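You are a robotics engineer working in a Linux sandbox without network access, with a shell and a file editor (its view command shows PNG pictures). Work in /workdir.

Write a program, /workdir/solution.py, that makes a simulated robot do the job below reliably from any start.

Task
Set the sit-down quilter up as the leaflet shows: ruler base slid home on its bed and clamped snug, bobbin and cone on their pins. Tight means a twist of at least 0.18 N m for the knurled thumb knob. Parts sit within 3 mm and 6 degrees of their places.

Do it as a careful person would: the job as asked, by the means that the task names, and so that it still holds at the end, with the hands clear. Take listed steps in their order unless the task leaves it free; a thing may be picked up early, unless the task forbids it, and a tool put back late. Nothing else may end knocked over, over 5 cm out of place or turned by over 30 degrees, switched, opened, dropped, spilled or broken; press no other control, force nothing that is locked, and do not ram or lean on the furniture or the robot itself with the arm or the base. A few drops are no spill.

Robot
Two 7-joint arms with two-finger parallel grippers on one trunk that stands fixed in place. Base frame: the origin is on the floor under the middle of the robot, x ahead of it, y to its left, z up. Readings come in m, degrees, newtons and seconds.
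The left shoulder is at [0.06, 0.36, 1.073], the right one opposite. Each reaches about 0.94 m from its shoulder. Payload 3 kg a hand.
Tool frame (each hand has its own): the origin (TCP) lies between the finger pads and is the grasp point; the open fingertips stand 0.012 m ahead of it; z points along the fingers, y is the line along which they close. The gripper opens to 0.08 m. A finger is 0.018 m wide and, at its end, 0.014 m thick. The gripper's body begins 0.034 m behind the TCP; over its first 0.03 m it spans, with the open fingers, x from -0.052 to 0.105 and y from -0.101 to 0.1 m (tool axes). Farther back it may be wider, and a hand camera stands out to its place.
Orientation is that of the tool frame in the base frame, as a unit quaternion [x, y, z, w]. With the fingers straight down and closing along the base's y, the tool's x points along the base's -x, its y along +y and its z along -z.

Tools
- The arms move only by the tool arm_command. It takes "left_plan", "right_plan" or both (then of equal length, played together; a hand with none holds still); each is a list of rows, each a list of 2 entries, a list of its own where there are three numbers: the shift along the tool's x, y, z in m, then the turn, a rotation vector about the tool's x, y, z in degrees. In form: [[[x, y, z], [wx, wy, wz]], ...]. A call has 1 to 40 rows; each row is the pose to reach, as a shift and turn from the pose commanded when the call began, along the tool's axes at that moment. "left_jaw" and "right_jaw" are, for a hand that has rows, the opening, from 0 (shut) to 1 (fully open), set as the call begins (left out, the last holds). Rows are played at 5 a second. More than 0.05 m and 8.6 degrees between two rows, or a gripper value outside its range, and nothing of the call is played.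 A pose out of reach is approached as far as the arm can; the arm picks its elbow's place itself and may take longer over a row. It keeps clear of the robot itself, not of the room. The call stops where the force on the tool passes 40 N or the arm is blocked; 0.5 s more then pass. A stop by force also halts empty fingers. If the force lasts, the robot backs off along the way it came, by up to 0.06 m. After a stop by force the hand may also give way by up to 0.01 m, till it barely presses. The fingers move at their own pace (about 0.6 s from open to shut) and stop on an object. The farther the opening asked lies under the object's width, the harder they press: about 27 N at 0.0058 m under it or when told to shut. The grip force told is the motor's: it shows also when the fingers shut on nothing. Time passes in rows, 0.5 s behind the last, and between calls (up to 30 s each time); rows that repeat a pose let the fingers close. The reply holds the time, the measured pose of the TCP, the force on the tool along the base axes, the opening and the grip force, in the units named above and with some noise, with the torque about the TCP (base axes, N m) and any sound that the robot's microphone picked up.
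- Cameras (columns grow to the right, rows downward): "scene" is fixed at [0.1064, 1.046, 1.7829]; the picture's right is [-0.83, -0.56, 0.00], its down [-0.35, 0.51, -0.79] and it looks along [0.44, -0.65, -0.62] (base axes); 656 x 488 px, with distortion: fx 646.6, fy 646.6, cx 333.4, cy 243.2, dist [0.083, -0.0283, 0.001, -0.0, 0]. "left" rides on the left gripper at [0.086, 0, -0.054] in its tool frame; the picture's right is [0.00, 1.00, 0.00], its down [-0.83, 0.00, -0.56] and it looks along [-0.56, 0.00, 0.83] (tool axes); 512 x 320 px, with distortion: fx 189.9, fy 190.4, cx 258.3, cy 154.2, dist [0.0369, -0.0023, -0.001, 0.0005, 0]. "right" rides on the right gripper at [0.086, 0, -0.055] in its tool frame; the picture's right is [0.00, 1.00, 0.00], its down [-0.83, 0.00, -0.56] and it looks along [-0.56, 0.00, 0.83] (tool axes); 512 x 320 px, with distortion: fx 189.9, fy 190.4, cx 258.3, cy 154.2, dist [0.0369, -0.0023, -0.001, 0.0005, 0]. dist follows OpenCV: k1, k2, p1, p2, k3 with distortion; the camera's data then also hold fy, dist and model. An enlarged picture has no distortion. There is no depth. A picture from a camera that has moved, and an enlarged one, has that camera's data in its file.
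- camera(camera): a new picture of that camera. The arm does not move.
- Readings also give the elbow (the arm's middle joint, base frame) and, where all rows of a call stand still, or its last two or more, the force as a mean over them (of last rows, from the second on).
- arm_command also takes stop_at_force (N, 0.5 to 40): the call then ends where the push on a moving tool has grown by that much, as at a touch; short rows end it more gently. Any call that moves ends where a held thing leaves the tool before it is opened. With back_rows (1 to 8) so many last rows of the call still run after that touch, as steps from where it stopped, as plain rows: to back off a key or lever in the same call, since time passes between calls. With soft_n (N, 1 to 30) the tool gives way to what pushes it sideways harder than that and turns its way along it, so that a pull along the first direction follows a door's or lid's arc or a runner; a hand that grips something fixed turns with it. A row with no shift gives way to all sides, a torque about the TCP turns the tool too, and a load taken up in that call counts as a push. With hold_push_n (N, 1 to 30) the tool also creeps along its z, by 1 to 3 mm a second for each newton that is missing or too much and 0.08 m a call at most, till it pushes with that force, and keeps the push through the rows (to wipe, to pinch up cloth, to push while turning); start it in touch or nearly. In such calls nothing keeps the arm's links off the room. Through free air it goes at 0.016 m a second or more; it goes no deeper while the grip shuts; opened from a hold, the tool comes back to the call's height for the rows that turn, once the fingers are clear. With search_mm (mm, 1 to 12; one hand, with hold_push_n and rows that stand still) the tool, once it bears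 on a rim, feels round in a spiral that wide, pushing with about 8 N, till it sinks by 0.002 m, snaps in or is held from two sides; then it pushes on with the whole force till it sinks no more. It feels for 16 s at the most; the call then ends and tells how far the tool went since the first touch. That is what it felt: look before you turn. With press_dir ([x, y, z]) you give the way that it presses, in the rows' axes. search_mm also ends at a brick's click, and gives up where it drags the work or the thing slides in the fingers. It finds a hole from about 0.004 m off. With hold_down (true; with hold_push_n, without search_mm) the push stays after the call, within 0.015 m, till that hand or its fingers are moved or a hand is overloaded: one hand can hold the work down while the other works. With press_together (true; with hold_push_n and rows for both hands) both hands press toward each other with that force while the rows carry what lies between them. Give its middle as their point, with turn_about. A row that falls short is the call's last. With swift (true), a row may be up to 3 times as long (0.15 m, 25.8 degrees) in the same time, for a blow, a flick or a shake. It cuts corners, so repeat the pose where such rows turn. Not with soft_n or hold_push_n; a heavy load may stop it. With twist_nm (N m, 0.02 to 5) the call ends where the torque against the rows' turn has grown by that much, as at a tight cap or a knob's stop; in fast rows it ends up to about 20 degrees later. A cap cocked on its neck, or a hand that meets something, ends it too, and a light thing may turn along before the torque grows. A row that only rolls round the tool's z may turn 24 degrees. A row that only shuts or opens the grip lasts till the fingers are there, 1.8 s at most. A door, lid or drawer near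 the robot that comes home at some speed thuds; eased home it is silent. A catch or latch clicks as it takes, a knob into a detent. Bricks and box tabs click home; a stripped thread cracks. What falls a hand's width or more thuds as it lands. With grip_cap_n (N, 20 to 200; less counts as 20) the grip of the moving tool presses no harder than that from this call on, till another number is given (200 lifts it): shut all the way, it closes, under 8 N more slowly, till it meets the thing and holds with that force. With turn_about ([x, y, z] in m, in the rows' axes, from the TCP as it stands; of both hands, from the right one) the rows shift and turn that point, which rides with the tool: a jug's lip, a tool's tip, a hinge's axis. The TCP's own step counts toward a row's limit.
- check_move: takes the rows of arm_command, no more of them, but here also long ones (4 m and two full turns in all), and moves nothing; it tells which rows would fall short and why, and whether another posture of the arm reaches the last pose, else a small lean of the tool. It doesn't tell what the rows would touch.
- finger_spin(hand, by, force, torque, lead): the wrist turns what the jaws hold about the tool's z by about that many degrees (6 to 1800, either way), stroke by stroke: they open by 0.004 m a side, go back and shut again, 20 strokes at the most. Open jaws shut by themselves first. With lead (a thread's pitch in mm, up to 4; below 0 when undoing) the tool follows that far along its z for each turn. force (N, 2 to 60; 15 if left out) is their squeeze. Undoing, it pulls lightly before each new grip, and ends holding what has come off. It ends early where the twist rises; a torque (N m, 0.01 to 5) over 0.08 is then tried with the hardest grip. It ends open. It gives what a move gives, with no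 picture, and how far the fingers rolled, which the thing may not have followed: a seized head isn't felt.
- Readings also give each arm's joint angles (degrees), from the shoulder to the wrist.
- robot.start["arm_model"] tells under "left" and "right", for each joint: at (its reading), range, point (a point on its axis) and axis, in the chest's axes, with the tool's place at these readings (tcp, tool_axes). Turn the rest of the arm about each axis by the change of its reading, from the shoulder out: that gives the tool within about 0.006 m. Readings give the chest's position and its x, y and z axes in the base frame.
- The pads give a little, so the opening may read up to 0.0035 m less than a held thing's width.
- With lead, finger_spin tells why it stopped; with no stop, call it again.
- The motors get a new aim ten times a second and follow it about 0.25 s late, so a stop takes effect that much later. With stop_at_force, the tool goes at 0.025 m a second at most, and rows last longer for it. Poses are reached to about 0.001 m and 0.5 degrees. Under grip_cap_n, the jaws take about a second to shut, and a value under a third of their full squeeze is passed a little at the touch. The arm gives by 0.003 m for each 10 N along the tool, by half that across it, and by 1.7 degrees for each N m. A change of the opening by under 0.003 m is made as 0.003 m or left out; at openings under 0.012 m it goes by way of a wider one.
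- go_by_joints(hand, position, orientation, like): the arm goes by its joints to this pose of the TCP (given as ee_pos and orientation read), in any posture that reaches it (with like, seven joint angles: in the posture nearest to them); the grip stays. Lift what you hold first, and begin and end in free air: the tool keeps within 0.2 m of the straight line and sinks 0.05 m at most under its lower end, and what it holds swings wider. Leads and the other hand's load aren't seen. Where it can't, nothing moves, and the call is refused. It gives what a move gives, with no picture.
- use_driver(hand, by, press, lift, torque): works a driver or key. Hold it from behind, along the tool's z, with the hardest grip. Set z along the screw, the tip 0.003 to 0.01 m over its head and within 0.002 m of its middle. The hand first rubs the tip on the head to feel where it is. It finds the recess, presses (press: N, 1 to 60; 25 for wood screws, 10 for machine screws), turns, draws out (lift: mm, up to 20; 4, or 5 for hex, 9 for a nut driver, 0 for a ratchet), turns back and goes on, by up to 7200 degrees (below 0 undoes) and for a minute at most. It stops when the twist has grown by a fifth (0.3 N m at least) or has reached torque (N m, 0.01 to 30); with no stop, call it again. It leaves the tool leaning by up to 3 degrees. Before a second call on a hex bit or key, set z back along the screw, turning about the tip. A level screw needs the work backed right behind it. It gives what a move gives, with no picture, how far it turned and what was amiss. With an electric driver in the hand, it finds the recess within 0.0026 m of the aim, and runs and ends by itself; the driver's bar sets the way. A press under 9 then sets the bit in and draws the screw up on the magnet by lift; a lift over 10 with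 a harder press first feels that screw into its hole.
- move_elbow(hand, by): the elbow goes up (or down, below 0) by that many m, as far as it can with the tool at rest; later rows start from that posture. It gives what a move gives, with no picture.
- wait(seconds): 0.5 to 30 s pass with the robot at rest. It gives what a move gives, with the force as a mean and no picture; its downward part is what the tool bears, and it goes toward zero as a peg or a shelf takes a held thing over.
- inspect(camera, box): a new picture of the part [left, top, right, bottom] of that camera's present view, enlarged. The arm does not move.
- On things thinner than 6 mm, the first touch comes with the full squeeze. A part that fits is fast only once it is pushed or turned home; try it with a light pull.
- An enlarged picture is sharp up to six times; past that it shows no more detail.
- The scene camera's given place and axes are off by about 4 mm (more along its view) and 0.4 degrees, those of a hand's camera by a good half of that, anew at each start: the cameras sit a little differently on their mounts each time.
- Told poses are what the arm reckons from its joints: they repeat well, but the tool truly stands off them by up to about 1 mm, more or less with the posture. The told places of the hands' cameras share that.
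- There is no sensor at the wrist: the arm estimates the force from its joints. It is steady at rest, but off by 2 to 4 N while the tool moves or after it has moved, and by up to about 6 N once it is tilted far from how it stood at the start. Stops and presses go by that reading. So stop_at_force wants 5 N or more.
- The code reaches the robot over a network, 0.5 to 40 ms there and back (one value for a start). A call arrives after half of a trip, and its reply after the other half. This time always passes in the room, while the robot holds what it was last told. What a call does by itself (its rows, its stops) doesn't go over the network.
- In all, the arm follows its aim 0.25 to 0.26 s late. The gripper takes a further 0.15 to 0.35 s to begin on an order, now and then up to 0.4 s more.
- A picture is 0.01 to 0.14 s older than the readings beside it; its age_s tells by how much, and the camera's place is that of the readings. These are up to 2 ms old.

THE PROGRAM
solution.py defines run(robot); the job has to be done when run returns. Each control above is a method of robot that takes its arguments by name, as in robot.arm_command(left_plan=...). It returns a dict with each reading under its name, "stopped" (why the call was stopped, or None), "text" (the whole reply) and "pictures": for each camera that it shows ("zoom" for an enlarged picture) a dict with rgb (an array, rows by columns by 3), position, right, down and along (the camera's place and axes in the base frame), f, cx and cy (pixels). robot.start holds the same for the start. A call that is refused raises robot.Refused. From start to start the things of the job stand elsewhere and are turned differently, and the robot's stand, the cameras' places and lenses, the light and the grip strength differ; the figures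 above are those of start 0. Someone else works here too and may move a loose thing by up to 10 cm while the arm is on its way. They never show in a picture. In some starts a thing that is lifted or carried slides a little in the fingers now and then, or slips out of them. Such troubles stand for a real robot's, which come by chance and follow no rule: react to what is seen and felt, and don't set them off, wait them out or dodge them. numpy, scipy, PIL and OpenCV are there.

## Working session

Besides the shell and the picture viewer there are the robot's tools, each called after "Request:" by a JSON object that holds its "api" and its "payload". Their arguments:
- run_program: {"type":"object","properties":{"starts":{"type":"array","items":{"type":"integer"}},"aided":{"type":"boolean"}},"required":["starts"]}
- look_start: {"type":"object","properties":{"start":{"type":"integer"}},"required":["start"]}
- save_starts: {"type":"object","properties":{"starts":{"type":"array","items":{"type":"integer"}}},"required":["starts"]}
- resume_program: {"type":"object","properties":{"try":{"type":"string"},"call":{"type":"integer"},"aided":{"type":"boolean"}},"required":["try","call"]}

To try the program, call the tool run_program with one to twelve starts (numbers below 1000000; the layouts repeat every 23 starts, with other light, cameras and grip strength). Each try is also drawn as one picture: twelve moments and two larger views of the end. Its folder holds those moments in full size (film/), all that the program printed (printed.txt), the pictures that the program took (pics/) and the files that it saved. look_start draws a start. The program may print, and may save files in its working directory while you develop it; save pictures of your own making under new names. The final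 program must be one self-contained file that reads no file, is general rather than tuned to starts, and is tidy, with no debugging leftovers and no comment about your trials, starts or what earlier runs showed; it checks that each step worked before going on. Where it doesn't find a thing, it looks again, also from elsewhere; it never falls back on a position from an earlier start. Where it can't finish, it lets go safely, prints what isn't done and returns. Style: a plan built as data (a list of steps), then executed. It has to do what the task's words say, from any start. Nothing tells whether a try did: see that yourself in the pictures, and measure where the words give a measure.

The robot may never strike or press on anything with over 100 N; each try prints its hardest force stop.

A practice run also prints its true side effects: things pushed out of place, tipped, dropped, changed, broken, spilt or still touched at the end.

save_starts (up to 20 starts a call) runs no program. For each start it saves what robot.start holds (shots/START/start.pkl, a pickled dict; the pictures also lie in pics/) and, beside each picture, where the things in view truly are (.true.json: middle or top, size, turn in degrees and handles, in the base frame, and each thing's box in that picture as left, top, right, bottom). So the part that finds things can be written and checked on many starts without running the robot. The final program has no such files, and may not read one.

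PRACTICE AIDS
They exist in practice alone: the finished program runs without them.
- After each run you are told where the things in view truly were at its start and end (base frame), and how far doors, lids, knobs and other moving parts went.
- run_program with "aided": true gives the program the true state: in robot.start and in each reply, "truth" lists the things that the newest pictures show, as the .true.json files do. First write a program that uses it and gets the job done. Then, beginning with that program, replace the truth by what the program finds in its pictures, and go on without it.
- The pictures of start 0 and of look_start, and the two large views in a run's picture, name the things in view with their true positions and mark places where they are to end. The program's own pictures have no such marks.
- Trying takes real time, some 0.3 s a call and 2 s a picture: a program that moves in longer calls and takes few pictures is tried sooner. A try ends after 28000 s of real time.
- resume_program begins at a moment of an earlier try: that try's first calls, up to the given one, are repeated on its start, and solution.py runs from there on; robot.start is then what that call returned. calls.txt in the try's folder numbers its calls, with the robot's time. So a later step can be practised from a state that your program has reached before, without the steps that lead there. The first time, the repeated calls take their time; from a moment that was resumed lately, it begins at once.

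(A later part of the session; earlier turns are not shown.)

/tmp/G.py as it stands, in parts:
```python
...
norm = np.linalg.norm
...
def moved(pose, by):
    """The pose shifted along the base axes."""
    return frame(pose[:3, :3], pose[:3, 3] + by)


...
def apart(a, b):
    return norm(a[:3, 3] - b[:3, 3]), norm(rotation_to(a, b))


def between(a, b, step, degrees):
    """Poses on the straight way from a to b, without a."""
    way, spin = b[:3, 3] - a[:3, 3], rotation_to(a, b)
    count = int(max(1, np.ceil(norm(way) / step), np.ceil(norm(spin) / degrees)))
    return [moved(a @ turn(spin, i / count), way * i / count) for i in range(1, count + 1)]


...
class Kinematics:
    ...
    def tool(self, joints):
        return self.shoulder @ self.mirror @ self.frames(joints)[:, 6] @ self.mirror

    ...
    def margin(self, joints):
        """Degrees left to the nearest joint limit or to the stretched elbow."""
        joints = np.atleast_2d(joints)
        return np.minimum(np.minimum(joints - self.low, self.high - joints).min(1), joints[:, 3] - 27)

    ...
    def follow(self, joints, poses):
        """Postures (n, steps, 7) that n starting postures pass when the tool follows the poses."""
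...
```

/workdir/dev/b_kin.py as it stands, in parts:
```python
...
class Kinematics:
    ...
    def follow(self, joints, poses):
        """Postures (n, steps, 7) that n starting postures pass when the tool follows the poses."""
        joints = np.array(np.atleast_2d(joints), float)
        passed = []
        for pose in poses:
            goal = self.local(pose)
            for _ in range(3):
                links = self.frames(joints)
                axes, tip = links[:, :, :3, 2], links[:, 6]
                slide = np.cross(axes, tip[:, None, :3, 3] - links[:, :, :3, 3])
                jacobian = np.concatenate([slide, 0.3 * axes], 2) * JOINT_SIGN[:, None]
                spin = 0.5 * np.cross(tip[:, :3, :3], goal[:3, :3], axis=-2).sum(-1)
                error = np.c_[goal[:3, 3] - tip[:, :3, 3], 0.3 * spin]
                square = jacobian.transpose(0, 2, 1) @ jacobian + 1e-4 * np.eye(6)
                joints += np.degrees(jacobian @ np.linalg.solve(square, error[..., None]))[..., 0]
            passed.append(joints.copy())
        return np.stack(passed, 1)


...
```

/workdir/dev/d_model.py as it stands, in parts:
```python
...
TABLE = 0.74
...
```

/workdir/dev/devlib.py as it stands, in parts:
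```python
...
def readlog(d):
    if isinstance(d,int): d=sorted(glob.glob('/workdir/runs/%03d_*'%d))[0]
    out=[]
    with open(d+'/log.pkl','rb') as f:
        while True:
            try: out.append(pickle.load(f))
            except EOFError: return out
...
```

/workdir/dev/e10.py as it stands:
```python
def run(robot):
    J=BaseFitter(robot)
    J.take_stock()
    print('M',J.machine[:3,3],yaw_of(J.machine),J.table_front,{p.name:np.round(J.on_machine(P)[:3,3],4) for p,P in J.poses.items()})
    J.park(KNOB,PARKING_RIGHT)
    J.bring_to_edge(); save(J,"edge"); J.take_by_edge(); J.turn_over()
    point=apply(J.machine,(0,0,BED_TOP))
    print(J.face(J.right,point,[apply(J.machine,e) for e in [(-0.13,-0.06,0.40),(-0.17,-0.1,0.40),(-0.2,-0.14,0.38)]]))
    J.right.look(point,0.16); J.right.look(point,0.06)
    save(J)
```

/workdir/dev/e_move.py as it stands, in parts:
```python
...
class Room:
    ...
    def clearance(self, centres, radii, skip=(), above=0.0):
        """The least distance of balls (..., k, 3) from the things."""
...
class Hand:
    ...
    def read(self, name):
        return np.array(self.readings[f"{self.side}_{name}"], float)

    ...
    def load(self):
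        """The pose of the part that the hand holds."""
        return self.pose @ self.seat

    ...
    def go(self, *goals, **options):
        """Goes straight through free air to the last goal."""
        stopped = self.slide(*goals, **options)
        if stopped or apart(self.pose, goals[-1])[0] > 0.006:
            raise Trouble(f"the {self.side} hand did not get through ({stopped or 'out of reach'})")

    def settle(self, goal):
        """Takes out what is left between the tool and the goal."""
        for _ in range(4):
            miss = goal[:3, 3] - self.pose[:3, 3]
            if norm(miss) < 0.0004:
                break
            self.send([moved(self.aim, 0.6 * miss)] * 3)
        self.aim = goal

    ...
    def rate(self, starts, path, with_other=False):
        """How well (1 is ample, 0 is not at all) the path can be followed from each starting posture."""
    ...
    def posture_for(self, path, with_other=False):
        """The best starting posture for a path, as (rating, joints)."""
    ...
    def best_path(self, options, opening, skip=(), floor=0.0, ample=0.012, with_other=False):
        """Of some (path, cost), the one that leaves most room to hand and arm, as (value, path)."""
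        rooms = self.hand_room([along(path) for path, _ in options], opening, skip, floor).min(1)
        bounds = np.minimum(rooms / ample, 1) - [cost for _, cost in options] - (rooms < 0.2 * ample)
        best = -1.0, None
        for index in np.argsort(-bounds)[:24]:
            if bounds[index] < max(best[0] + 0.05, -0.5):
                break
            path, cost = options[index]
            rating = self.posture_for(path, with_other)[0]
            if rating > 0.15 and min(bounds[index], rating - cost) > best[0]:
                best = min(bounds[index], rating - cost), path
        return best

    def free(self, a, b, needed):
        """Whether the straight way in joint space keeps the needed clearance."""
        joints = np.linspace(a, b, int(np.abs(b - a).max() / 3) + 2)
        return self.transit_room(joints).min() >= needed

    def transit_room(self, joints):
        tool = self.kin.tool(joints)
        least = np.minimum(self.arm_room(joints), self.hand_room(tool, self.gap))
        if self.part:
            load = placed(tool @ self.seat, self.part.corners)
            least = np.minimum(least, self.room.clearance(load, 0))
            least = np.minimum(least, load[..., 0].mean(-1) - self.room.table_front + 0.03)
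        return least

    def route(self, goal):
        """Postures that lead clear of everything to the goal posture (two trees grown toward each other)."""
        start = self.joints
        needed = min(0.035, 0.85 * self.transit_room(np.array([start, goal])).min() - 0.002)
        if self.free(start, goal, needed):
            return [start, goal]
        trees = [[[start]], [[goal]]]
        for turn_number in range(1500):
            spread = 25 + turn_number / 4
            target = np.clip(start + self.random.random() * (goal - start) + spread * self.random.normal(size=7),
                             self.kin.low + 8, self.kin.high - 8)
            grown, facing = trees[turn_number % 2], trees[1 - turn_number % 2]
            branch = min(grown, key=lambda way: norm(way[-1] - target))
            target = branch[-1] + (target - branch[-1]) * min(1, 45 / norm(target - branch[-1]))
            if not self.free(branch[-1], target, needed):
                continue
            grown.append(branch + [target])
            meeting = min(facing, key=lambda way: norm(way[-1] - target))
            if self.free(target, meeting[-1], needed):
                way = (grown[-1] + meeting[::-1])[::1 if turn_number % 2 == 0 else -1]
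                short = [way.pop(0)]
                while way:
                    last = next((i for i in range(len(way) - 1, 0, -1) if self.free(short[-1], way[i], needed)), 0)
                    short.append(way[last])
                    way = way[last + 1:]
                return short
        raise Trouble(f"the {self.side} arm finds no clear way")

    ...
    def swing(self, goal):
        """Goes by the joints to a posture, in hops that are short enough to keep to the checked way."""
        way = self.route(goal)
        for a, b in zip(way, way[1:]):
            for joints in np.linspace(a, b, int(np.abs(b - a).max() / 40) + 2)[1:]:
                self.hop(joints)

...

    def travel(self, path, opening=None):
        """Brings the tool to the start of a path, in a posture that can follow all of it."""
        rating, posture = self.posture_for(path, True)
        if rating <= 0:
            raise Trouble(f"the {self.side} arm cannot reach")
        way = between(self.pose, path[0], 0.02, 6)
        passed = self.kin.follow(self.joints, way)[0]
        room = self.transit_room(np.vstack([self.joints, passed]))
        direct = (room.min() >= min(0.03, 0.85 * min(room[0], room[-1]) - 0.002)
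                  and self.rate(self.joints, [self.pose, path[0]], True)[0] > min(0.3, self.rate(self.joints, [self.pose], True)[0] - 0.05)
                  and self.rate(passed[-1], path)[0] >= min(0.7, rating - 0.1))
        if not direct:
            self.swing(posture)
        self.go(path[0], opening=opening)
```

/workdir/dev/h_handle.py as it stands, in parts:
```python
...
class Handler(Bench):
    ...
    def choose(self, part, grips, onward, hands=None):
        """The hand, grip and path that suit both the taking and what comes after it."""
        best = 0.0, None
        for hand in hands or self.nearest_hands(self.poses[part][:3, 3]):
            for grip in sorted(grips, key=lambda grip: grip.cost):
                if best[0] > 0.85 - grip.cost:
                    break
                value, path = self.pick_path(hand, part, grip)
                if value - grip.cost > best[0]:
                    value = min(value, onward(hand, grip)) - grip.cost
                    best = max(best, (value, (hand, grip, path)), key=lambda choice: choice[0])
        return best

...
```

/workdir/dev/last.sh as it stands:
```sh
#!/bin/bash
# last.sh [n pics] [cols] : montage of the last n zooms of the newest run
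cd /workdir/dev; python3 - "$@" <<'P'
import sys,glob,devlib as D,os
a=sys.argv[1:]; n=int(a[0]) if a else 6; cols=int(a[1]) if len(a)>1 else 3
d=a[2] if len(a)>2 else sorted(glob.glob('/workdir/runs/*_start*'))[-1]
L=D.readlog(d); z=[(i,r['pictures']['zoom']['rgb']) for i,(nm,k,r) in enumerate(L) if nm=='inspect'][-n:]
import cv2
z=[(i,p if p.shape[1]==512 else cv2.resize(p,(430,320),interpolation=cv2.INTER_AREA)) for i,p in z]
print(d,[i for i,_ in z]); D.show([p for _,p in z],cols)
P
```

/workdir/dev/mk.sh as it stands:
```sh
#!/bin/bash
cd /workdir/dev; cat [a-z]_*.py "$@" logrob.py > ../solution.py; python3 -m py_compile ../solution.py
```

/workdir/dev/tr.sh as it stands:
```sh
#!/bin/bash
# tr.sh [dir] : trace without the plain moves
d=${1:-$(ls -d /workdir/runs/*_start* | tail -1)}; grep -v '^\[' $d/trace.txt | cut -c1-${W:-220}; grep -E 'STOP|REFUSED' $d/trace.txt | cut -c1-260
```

```bash
cd /workdir/dev && ./tr.sh | tail -12; tail -45 $(ls -d /workdir/runs/*_start* | tail -1)/trace.txt | cut -c1-150; ./last.sh 3 3
```

```text
  File "solution.py", line 1231, in take
    self.stand_by(hand.other)
    ~~~~~~~~~~~~~^^^^^^^^^^^^
  File "solution.py", line 1053, in stand_by
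    hand.travel([rest])
    ~~~~~~~~~~~^^^^^^^^
  File "solution.py", line 960, in travel
    self.go(path[0], opening=opening)
    ~~~~~~~^^^^^^^^^^^^^^^^^^^^^^^^^^
  File "solution.py", line 794, in go
    raise Trouble(f"the {self.side} hand did not get through ({stopped or 'out of reach'})")
<run_path>.Trouble: the right hand did not get through (out of reach)
[25] arm r3 t29 [0.704,0.1493,0.7899] F[1.39,-0.95,0.3] M[0.02,0.03,0.13] g0.0361/0.0 q[20,71,31,58,-37,44,-173]  
[26] arm r3 t30 [0.704,0.1493,0.79] F[1.4,-0.94,0.34] M[0.0,0.0,0.13] g0.0361/0.0 q[20,71,31,58,-37,44,-173]  
[27] arm r3 t32 [0.7036,0.148,0.79] F[1.63,0.15,-0.65] M[-0.06,0.19,0.21] g0.0361/0.1 q[20,71,31,58,-37,44,-173]  
[28] arm r3 t33 [0.7043,0.149,0.7897] F[1.61,-1.0,-0.61] M[0.05,0.08,0.21] g0.0361/0.0 q[20,71,31,58,-37,44,-173]  
[29] arm r6 t35 [0.7043,0.149,0.7898] F[1.55,-1.19,-0.67] M[0.04,0.04,0.23] g0.0147/26.7 q[20,71,31,58,-37,44,-173] {'right_jaw': 0.0} 
[30] arm r5 t36 [0.7043,0.1491,0.8095] F[0.61,-0.55,-2.17] M[0.02,0.01,0.19] g0.0147/27.2 q[20,69,32,59,-37,46,-173]  
[31] arm r5 t38 [0.6954,0.1396,0.8583] F[1.29,-0.5,-1.78] M[0.0,0.22,0.01] g0.0147/27.4 q[16,61,33,67,-36,46,-172]  
  hold knob (np.float32(0.66), array([-0.0002,  0.0001, -0.0003]), array([-0., -0., -0.])) (np.float32(0.9), array([-0.0005,  0.    , -0.0004]), array
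[33] go_ r0 t40 [0.5947,0.2076,0.9995] F[1.4,0.2,-2.0] M[-0.11,0.15,0.14] g0.0147/26.8 q[18,38,32,95,-27,20,-177]  
[34] go_ r0 t42 [0.8344,-0.0065,1.3571] F[2.9,-0.1,-1.3] M[-0.01,0.56,0.2] g0.0147/27.1 q[2,37,32,66,-28,5,-178]  
[35] go_ r0 t43 [0.757,-0.3329,1.6913] F[2.5,-1.3,-1.0] M[-0.38,0.33,0.26] g0.0147/26.9 q[-12,35,29,35,-24,-10,-181]  
[36] go_ r0 t45 [0.9553,-0.3832,1.2684] F[3.7,-0.9,-2.0] M[-0.35,0.28,0.23] g0.0147/27.1 q[-4,47,-3,55,-38,-2,-169]  
[37] go_ r0 t46 [0.9232,-0.3624,1.0166] F[2.7,-0.7,-1.7] M[-0.16,0.36,0.1] g0.0147/27.4 q[-7,47,8,75,-34,12,-163]  
[38] go_ r0 t48 [0.7799,-0.2886,0.8117] F[1.5,0.3,-1.4] M[-0.24,0.21,0.07] g0.0147/27.2 q[-11,47,18,96,-31,26,-154]  
[39] arm r3 t49 [0.7803,-0.2887,0.8121] F[1.42,0.29,-1.47] M[-0.21,0.19,0.06] g0.0147/26.7 q[-11,47,18,96,-31,26,-154]  
  hold knob (np.float32(0.86), array([0.0001, 0.0001, 0.0001]), array([-0.,  0., -0.])) (np.float32(0.89), array([0.0001, 0.0002, 0.0001]), array([-0.
[41] arm r4 t50 [0.7801,-0.2887,0.7902] F[1.77,-0.26,-1.34] M[-0.11,0.08,0.07] g0.0147/27.3 q[-10,50,17,94,-32,24,-153]  
[42] arm r5 t52 [0.7802,-0.2888,0.7818] F[1.33,0.34,0.57] M[-0.29,0.17,-0.05] g0.0147/27.0 q[-10,51,16,94,-32,24,-153] {'stop_at_force': 8} 
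[43] arm r6 t54 [0.7803,-0.2889,0.7819] F[1.12,-0.26,0.24] M[-0.07,0.21,0.04] g0.0356/0.1 q[-10,51,17,94,-32,24,-153] {'right_jaw': 0.45} 
[44] arm r7 t56 [0.7636,-0.2895,0.8391] F[1.89,-0.25,-1.43] M[-0.22,0.22,0.12] g0.0356/0.0 q[-13,42,20,101,-30,26,-154]  
take ruler base left 1.0 [-0. -0. -1.] [-0.9896  0.1439  0.    ]
[45] arm r28 t59 [0.6413,-0.3791,0.9568] F[0.7,0.5,-0.1] M[-0.18,0.22,0.05] g0.0356/0.1 q[-78,93,100,120,-89,87,-209]  
       ['right hand out of reach, approached as far as the arm can: row 11 (row 11: joint 7 at its end (1 is at the shoulder); short by 0.017 m and 6.
Traceback (most recent call last):
  File "solution.py", line 1445, in run
    try: _run(_Log(robot))
         ~~~~^^^^^^^^^^^^^
  File "solution.py", line 1410, in run
    J.bring_to_edge(); save(J,"edge"); J.take_by_edge(); J.turn_over()
    ~~~~~~~~~~~~~~~^^
  File "solution.py", line 1344, in bring_to_edge
    self.take(BASE, ROD_GRIPS, lambda hand, grip: hand.posture_for(carry(grip))[0], [hand], carry)
    ~~~~~~~~~^^^^^^^^^^^^^^^^^^^^^^^^^^^^^^^^^^^^^^^^^^^^^^^^^^^^^^^^^^^^^^^^^^^^^^^^^^^^^^^^^^^^^
  File "solution.py", line 1231, in take
    self.stand_by(hand.other)
    ~~~~~~~~~~~~~^^^^^^^^^^^^
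  File "solution.py", line 1053, in stand_by
    hand.travel([rest])
    ~~~~~~~~~~~^^^^^^^^
  File "solution.py", line 960, in travel
    self.go(path[0], opening=opening)
    ~~~~~~~^^^^^^^^^^^^^^^^^^^^^^^^^^
  File "solution.py", line 794, in go
    raise Trouble(f"the {self.side} hand did not get through ({stopped or 'out of reach'})")
<run_path>.Trouble: the right hand did not get through (out of reach)
/workdir/runs/014_start0 [23, 32, 40]
```

View /workdir/pics/a.png

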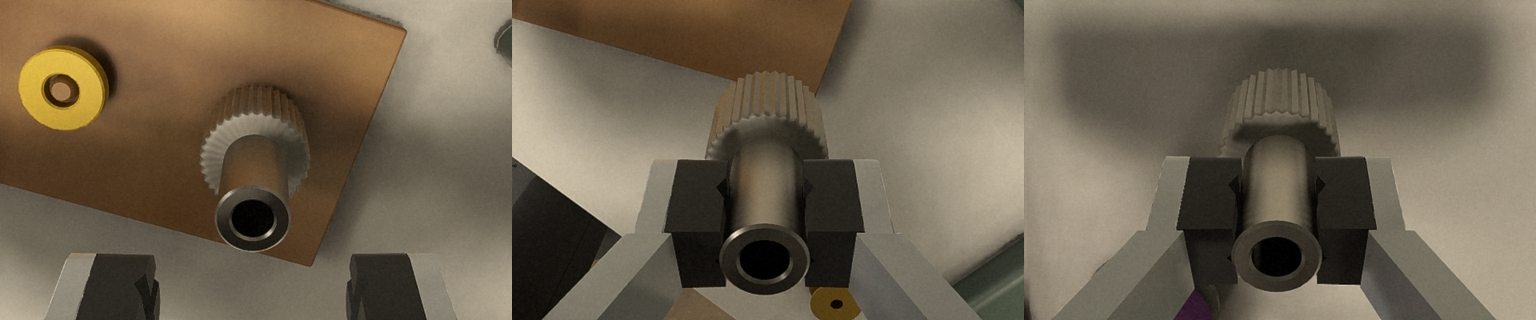

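```bash
cd /workdir/dev && python3 - <<'E'
s=open('e_move.py').read()
old=s[s.index("    def route(self, goal):"):s.index("        trees = [[[start]], [[goal]]]")]
new='''    def raised(self, joints, needed):
        """Postures (with how far they lead) that draw the tool up and toward the robot, clear of everything."""
        pose, found = self.kin.tool(joints)[0], [(0.0, joints)]
        for back, up in itertools.product((0, 0.06, 0.14), (0.03, 0.08, 0.15, 0.25, 0.35)):
            lifted = self.kin.follow(joints, between(pose, moved(pose, (-back, 0, up)), 0.05, 8))[0, -1]
            if self.kin.margin(lifted)[0] > 3 and self.free(joints, lifted, needed):
                found.append((back + up, lifted))
        return found

    def route(self, goal):
        """Postures that lead clear of everything to the goal posture: directly, or up, across and down."""
        start = self.joints
        needed = min(0.035, 0.85 * self.transit_room(np.array([start, goal])).min() - 0.002)
        if self.free(start, goal, needed):
            return [start, goal]
        pairs = itertools.product(self.raised(start, needed), self.raised(goal, needed))
        for (_, a), (_, b) in sorted(pairs, key=lambda pair: pair[0][0] ** 2 + pair[1][0] ** 2)[:120]:
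            if self.free(a, b, needed):
                return [start, a, b, goal]
        return self.roundabout(start, goal, needed)

    def roundabout(self, start, goal, needed):
        """A clear way between two postures, from two random trees grown toward each other."""
'''
s=s.replace(old,new)
old=s[s.index("    def free(self, a, b, needed):"):s.index("    def transit_room")]
new='''    def free(self, a, b, needed):
        """Whether the straight way in joint space keeps the needed clearance."""
        joints = np.linspace(a, b, int(np.abs(b - a).max() / 3) + 2)
        return all(self.transit_room(joints[first::stride]).min() >= needed
                   for first, stride in ((len(joints) // 2, len(joints)), (0, 5), (0, 1)))

'''
s=s.replace(old,new)
s=s.replace('''            least = np.minimum(least, load[..., 0].mean(-1) - self.room.table_front + 0.03)
''','''            x, _, z = load.mean(-2).T
            least = np.min([least, x - self.room.table_front + 0.04, TABLE + 0.5 - z], 0)
''')
old=s[s.index("        way = between(self.pose, path[0], 0.02, 6)"):s.index("        self.go(path[0], opening=opening)")]
new='''        if not self.just_ahead(path, min(0.7, rating - 0.1)):
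            self.swing(posture)
'''
s=s.replace(old,new)
s=s.replace('''    def travel(self, path''','''    def just_ahead(self, path, rating):
        """Whether a short, straight move leads to the path, in a posture that follows it well enough."""
        distance, degrees = apart(self.pose, path[0])
        if distance > 0.2 or degrees > 30:
            return False
        passed = self.kin.follow(self.joints, between(self.pose, path[0], 0.02, 6))[0]
        room = self.transit_room(np.vstack([self.joints, passed]))
        return (room.min() >= min(0.03, 0.85 * min(room[0], room[-1]) - 0.002)
                and self.rate(self.joints, [self.pose] + path, True)[0] >= rating)

    def travel(self, path''')
s=s.replace('''            for joints in np.linspace(a, b, int(np.abs(b - a).max() / 40) + 2)[1:]:''','''            for joints in np.linspace(a, b, int(np.ceil(np.abs(b - a).max() / 40)) + 1)[1:]:''')
s=s.replace('''        bounds = np.minimum(rooms / ample, 1) - [cost for _, cost in options] - (rooms < 0.2 * ample)
''','''        costs = [cost + apart(self.pose, path[0])[1] / 1500 for path, cost in options]
        bounds = np.minimum(rooms / ample, 1) - costs - (rooms < 0.2 * ample)
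''')
old=s[s.index("            path, cost = options[index]"):s.index("        return best\n\n    def free")]
new='''            path = options[index][0]
            rating = self.posture_for(path, with_other)[0]
            if rating > 0.15 and min(bounds[index], rating - costs[index]) > best[0]:
                best = min(bounds[index], rating - costs[index]), path
'''
s=s.replace(old,new)
s=s.replace('''        for _ in range(4):
            miss = goal[:3, 3] - self.pose[:3, 3]
            if norm(miss) < 0.0004:''','''        for _ in range(3):
            miss = goal[:3, 3] - self.pose[:3, 3]
            if norm(miss) < 0.0006:''')
open('e_move.py','w').write(s)
s=open('h_handle.py').read()
s=s.replace("if best[0] > 0.85 - grip.cost:","if best[0] > 0.8 - grip.cost:")
open('h_handle.py','w').write(s)
E
./mk.sh x0.py e10.py && echo ok
```

```text
ok
```

Request:
{"api": "run_program", "payload": {"starts": [0]}}

```text
start 0: the program ran to its end; ended at 43 s after 33 calls; force stops 0; side effects: rb knob on the floor; picture: runs/015_start0/film.png
truly, at the start (base frame, m): slotted ruler base middle [0.759, 0.491, 0.783], turned 82.0 degrees; clamp jaw middle [0.649, 0.255, 0.761], turned -62.0 degrees; thrust washer middle [0.68, 0.195, 0.758], turned -62.0 degrees; brass bobbin middle [0.618, 0.018, 0.745], turned -83.0 degrees; quilting thread cone middle [0.682, -0.239, 0.79], turned 164.0 degrees; knurled thumb knob middle [0.704, 0.149, 0.772], turned -62.0 degrees
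truly, at the end (base frame, m): slotted ruler base middle [0.759, 0.491, 0.783], turned 82.0 degrees; clamp jaw middle [0.649, 0.255, 0.761], turned -62.0 degrees; thrust washer middle [0.68, 0.195, 0.758], turned -62.0 degrees; brass bobbin middle [0.618, 0.018, 0.745], turned -83.0 degrees; quilting thread cone middle [0.681, -0.238, 0.79], turned 164.0 degrees; knurled thumb knob middle [0.43, -0.442, 0.291], turned -114.0 degrees; black plug middle [0.658, -0.458, 0.747], turned 90.0 degrees; black lead middle [0.758, -0.5, 0.743]; black plug middle [0.658, -0.542, 0.747], turned 90.0 degrees
cpu 11 <run_path>.Trouble: the right arm was stopped on its way (stopped (right hand): the held thing left the tool; the commanded pose is now the measured one)
```

```bash
cd /workdir/dev && W=120 ./tr.sh | tail -12; grep '^\[' $(ls -d /workdir/runs/*_start* | tail -1)/trace.txt | sed -E 's/ M\[[^]]*\]//' | cut -c1-110 | tail -42; ./last.sh 3 3
```

```text
    hand.travel(path)
    ~~~~~~~~~~~^^^^^^
  File "solution.py", line 983, in travel
    self.swing(posture)
    ~~~~~~~~~~^^^^^^^^^
  File "solution.py", line 948, in swing
    self.hop(joints)
    ~~~~~~~~^^^^^^^^
  File "solution.py", line 941, in hop
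    raise Trouble(f"the {self.side} arm was stopped on its way ({stopped})")
<run_path>.Trouble: the right arm was stopped on its way (stopped (right hand): the held thing left the tool; the comman
[33] go_ r0 t43 [0.6691,-0.1922,0.9647] F[-0.1,-2.0,-0.7] M[-0.02,-0.04,0.01] g0.0/20.7 q[-28,22,44,119,-20,30,-175]  STOP stopped (right hand): the held thing left the tool; the commanded pose is now the measured one
[1] arm l8 t2 [0.62,0.2799,1.1399] F[0.32,-0.01,-1.05] g0.0801/0.0 q[3,1,6,107,0,72,8] {'left_jaw': 1.0} 
[4] arm r6 t4 [0.6203,-0.2207,1.1401] F[0.61,-0.38,-1.05] g0.0801/0.1 q[13,3,1,105,0,72,14] {'right_jaw': 1.0}
[13] go_ l0 t15 [0.4516,0.5191,1.1402] F[-0.2,0.4,-0.5] g0.0801/0.1 q[-12,-25,-9,134,-4,71,-19]  
[14] arm l3 t17 [0.4498,0.5203,1.1402] F[-0.03,0.5,-0.5] g0.0801/0.1 q[-12,-25,-9,134,-4,71,-19]  
[15] go_ r0 t19 [0.6498,-0.1593,1.085] F[0.9,-1.1,-2.3] g0.0801/0.2 q[15,12,5,101,-7,66,-22]  
[16] go_ r0 t20 [0.666,-0.0904,1.0291] F[1.4,0.8,-0.7] g0.0801/0.1 q[13,21,15,98,-15,60,-58]  
[17] go_ r0 t22 [0.6678,-0.0158,0.9755] F[1.6,0.1,-1.0] g0.0801/0.2 q[13,30,22,94,-22,53,-93]  
[18] go_ r0 t23 [0.6555,0.0596,0.929] F[1.8,-0.5,-0.8] g0.0801/0.0 q[12,39,29,91,-30,46,-129]  
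[19] go_ r0 t25 [0.6316,0.1334,0.8924] F[1.3,0.4,0.0] g0.0801/0.0 q[12,49,36,87,-38,41,-164]  
[20] go_ r0 t26 [0.6914,0.1332,0.8632] F[1.0,0.0,-1.2] g0.0801/0.1 q[15,60,34,70,-37,46,-170]  
[21] arm r3 t28 [0.6915,0.1328,0.8627] F[0.31,-0.36,-0.75] g0.0361/0.1 q[15,60,34,70,-37,45,-171] {'right_jaw'
[22] arm r3 t29 [0.6915,0.1328,0.8627] F[0.18,-0.27,-0.67] g0.0361/0.1 q[15,60,34,70,-37,45,-171]  
[24] arm r5 t30 [0.6989,0.1429,0.8189] F[1.62,-0.47,-0.68] g0.0361/0.0 q[18,66,33,64,-38,44,-171]  
[26] arm r6 t33 [0.7036,0.1487,0.7894] F[1.22,-0.94,-0.61] g0.0361/0.1 q[20,72,32,58,-38,44,-172] {'stop_at_fo
[27] arm r6 t35 [0.7036,0.1487,0.7894] F[1.29,-1.06,-0.74] g0.0147/26.9 q[20,72,32,58,-38,44,-172] {'right_jaw
[28] arm r5 t36 [0.7036,0.1487,0.8093] F[0.47,-0.39,-2.41] g0.0147/27.0 q[19,69,32,59,-38,45,-172]  
[29] arm r5 t38 [0.6948,0.1395,0.8576] F[1.14,-0.01,-1.84] g0.0147/27.0 q[16,61,34,68,-37,46,-171]  
[31] go_ r0 t40 [0.6348,0.1391,0.8879] F[1.0,1.0,-1.7] g0.0147/26.8 q[13,50,36,85,-38,41,-164]  
[32] go_ r0 t41 [0.6814,-0.0706,0.952] F[1.7,0.6,-1.0] g0.0147/27.4 q[-13,31,40,107,-26,34,-171]  
[33] go_ r0 t43 [0.6691,-0.1922,0.9647] F[-0.1,-2.0,-0.7] g0.0/20.7 q[-28,22,44,119,-20,30,-175]  STOP stopped
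/workdir/runs/015_start0 [23, 25, 30]
```

View /workdir/pics/a.png

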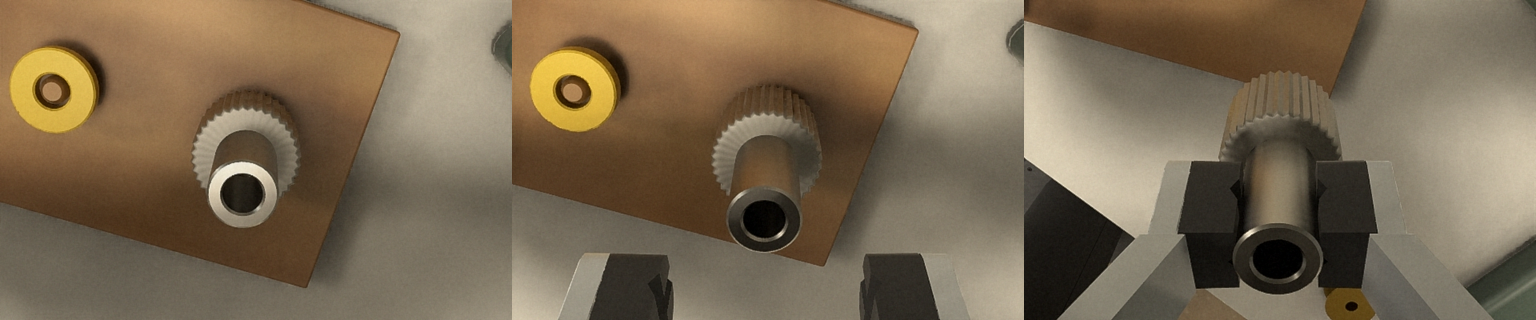

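View /workdir/runs/015_start0/film.png

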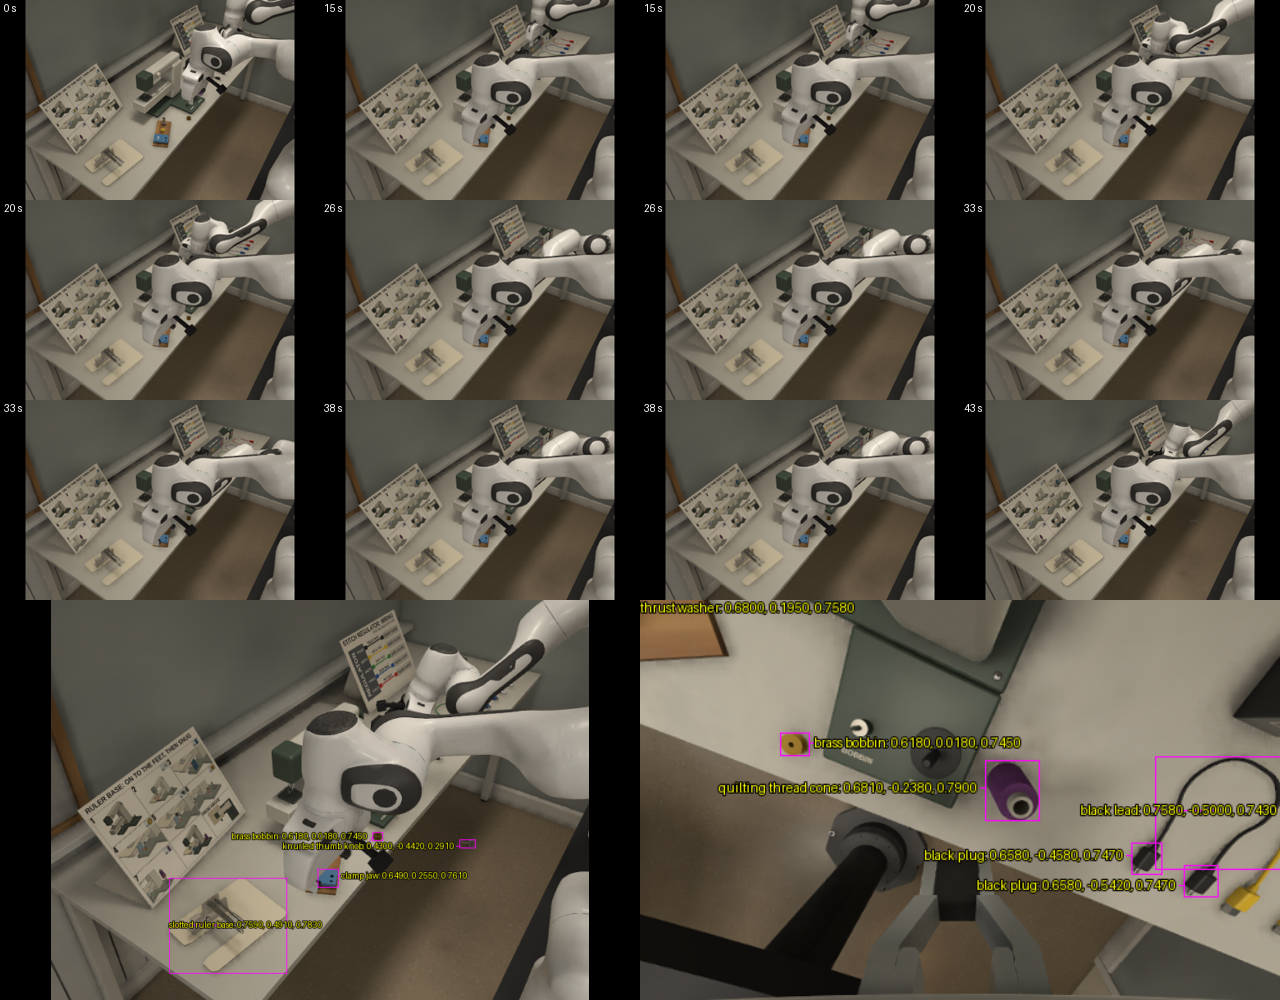

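```bash
cd /workdir/runs/015_start0; ls . film; python3 - <<'E'
import sys; sys.path.insert(0,'/workdir/dev')
import devlib as D
L=D.readlog(15)
print(L[33][1]); print([l for l in L[33][2]['text'].split('\n') if not l.startswith(('left','chest'))])
print(L[32][2]['t'])
E
```

```text
.:
calls.txt
film
film.png
log.pkl
pics
printed.txt
solution.py
trace.txt

film:
00_0s.png
01_15s.png
02_15s.png
03_20s.png
04_20s.png
05_26s.png
06_26s.png
07_33s.png
08_33s.png
09_38s.png
10_38s.png
11_43s.png
{'hand': 'right', 'position': [0.6397935007016557, -0.2892541617926362, 0.961894986872019], 'orientation': [0.9829720987383832, 0.12862705503294636, 0.1301268328877694, -0.01696882960042028], 'like': [-38.14055391583415, 12.500299343407962, 44.47267833337469, 129.46565386987163, -13.292376771061853, 27.206391116826254, -179.33221693562368]}
['t: 42.6', 'right_ee_pos: [0.6691, -0.1922, 0.9647]', 'right_orientation: [0.97, 0.197, 0.14, -0.043]', 'right_force: [-0.1, -2.0, -0.7]', 'right_wrist_torque: [-0.02, -0.04, 0.01]', 'right_finger_gap: 0.0', 'right_grasp_force: 20.7', 'right_joint angles: [-27.6, 21.5, 43.5, 119.4, -20.1, 29.8, -175.1]', 'right_elbow: [0.2381, -0.389, 1.345]', 'heard: thud, thud', 'stopped (right hand): the held thing left the tool; the commanded pose is now the measured one']
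41.4
```

```bash
cd /workdir; ls dev; wc -l dev/[a-z]_*.py; cat dev/mk.sh dev/x0.py dev/e10.py dev/logrob.py
```

```text
a_geom.py
b_kin.py
c_vis.py
d_model.py
devlib.py
e1.py
e10.py
e2.py
e3.py
e4.py
e5.py
e6.py
e7.py
e8.py
e9.py
e_move.py
f_find.py
g.py
g_bench.py
h_handle.py
i_base.py
last.sh
lib0.py
logrob.py
mk.sh
mont.py
o1.txt
o2.txt
survey.pkl
t1.py
t10.py
t11.py
t12.py
t13.py
t14.py
t15.py
t16.py
t2.py
t20.py
t21.py
t22.py
t23.py
t24.py
t25.py
t26.py
t27.py
t28.py
t29.py
t3.py
t30.py
t31.py
t4.py
t5.py
t6.py
t7.py
t8.py
t9.py
tr.sh
x0.py
   84 dev/a_geom.py
  126 dev/b_kin.py
  303 dev/c_vis.py
  105 dev/d_model.py
  366 dev/e_move.py
   50 dev/f_find.py
  133 dev/g_bench.py
  170 dev/h_handle.py
   69 dev/i_base.py
 1406 total
#!/bin/bash
cd /workdir/dev; cat [a-z]_*.py "$@" logrob.py > ../solution.py; python3 -m py_compile ../solution.py
import pickle
def viewpose(point,az,el,dist,roll=0):
    d=turn(Z,az)[:3,:3]@vec(np.cos(np.radians(el)),0,-np.sin(np.radians(el)))
    return aimed(point-dist*d,d,turn(Z,az)[:3,:3]@Y)@turn(Z,roll)@inv(NOMINAL_MOUNT)
def up(P,h): return moved(P,h*Z)
def scenezoom(J,point,r):
    p=J.left.robot.start['pictures']['scene']; d=point-p['position']
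    u=p['cx']+p['f']*(d@p['right'])/(d@p['along']); v=p['cy']+p['f']*(d@p['down'])/(d@p['along']); w=p['f']*r/(d@p['along'])
    J.left.call('inspect',camera='scene',box=[int(max(0,u-1.34*w)),int(max(0,v-w)),int(min(655,u+1.34*w)),int(min(487,v+w))])
def save(J,name='state'):
    r=J.left.robot
    extra={k:v for k,v in J.__dict__.items() if k not in('room','hands','left','right','poses','views')}
    pickle.dump(dict(start=r.start,room=J.room.__dict__,extra=extra,poses={p.name:P for p,P in J.poses.items()},
        hands=[dict(mount=h.mount,aim=h.aim,seat=h.seat,width=h.width,part=h.part and h.part.name) for h in J.hands]),open(name+'.pkl','wb'))
    print('SAVED',name,'at call',r.n)
def restore(robot,cls,path):
    S=pickle.load(open(f'/workdir/runs/{path}.pkl','rb')); now=dict(robot.start); robot.start=S['start']
    J=cls(robot); J.left.readings.update(now); J.room.__dict__.update(S['room']); J.__dict__.update(S['extra'])
    names={p.name:p for p in LOOSE+[BOARD]}
    J.poses={names[k]:v for k,v in S['poses'].items()}
    for h,d in zip(J.hands,S['hands']): h.__dict__.update(d); h.part=names.get(d['part'])
    return J
def run(robot):
    J=BaseFitter(robot)
    J.take_stock()
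    print('M',J.machine[:3,3],yaw_of(J.machine),J.table_front,{p.name:np.round(J.on_machine(P)[:3,3],4) for p,P in J.poses.items()})
    J.park(KNOB,PARKING_RIGHT)
    J.bring_to_edge(); save(J,"edge"); J.take_by_edge(); J.turn_over()
    point=apply(J.machine,(0,0,BED_TOP))
    print(J.face(J.right,point,[apply(J.machine,e) for e in [(-0.13,-0.06,0.40),(-0.17,-0.1,0.40),(-0.2,-0.14,0.38)]]))
    J.right.look(point,0.16); J.right.look(point,0.06)
    save(J)


# ---- development harness
import pickle as _pk
class _Log:
    def __init__(s,robot):
        s._r=robot; s.start=robot.start; s.Refused=robot.Refused; s._f=open('log.pkl','wb'); _pk.dump(('start',{},robot.start),s._f); s._f.flush(); s.n=0
    def __getattr__(s,name):
        fn=getattr(s._r,name)
        def call(**k):
            s.n+=1
            try: r=fn(**k)
            except s.Refused as e:
                print(f'[{s.n}] {name} REFUSED {e}'); raise
            _pk.dump((name,k,dict(r)),s._f); s._f.flush()
            if name not in('inspect','camera','check_move'):
                for h in ('left','right'):
                    if h+'_plan' in k or k.get('hand')==h or (name=='wait' and h=='left'):
                        o={a:(round(b,3) if isinstance(b,float) else b) for a,b in k.items() if not a.endswith('_plan') and a not in('position','orientation','like','hand','press_dir')}
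                        print(f"[{s.n}] {name[:3]} {h[0]}{len(k.get(h+'_plan',[]))} t{r['t']:.0f} {r[h+'_ee_pos']} F{r.get(h+'_mean force',r[h+'_force'])} M{r[h+'_wrist_torque']} g{r[h+'_finger_gap']}/{r[h+'_grasp_force']} q{[round(x) for x in r[h+'_joint angles']]} {o or ''} {'STOP '+str(r['stopped']) if r['stopped'] else ''}".replace(', ',','))
                extra=[l for l in r['text'].split('\n') if not l.startswith(('t:','left_','right_','chest')) and 'joints allow a turn' not in l]
                if extra: print('      ',extra)
            return r
        return call
_run=run
def run(robot):
    np.set_printoptions(precision=4,suppress=True,linewidth=160)
    import contextlib,traceback,time
    t0=time.process_time()
    with open('trace.txt','w',buffering=1) as f, contextlib.redirect_stdout(f):
        try: _run(_Log(robot))
        except Exception: traceback.print_exc(file=f)
    print('cpu %.0f'%(time.process_time()-t0), open('trace.txt').read().strip().split('\n')[-1][:200])
```

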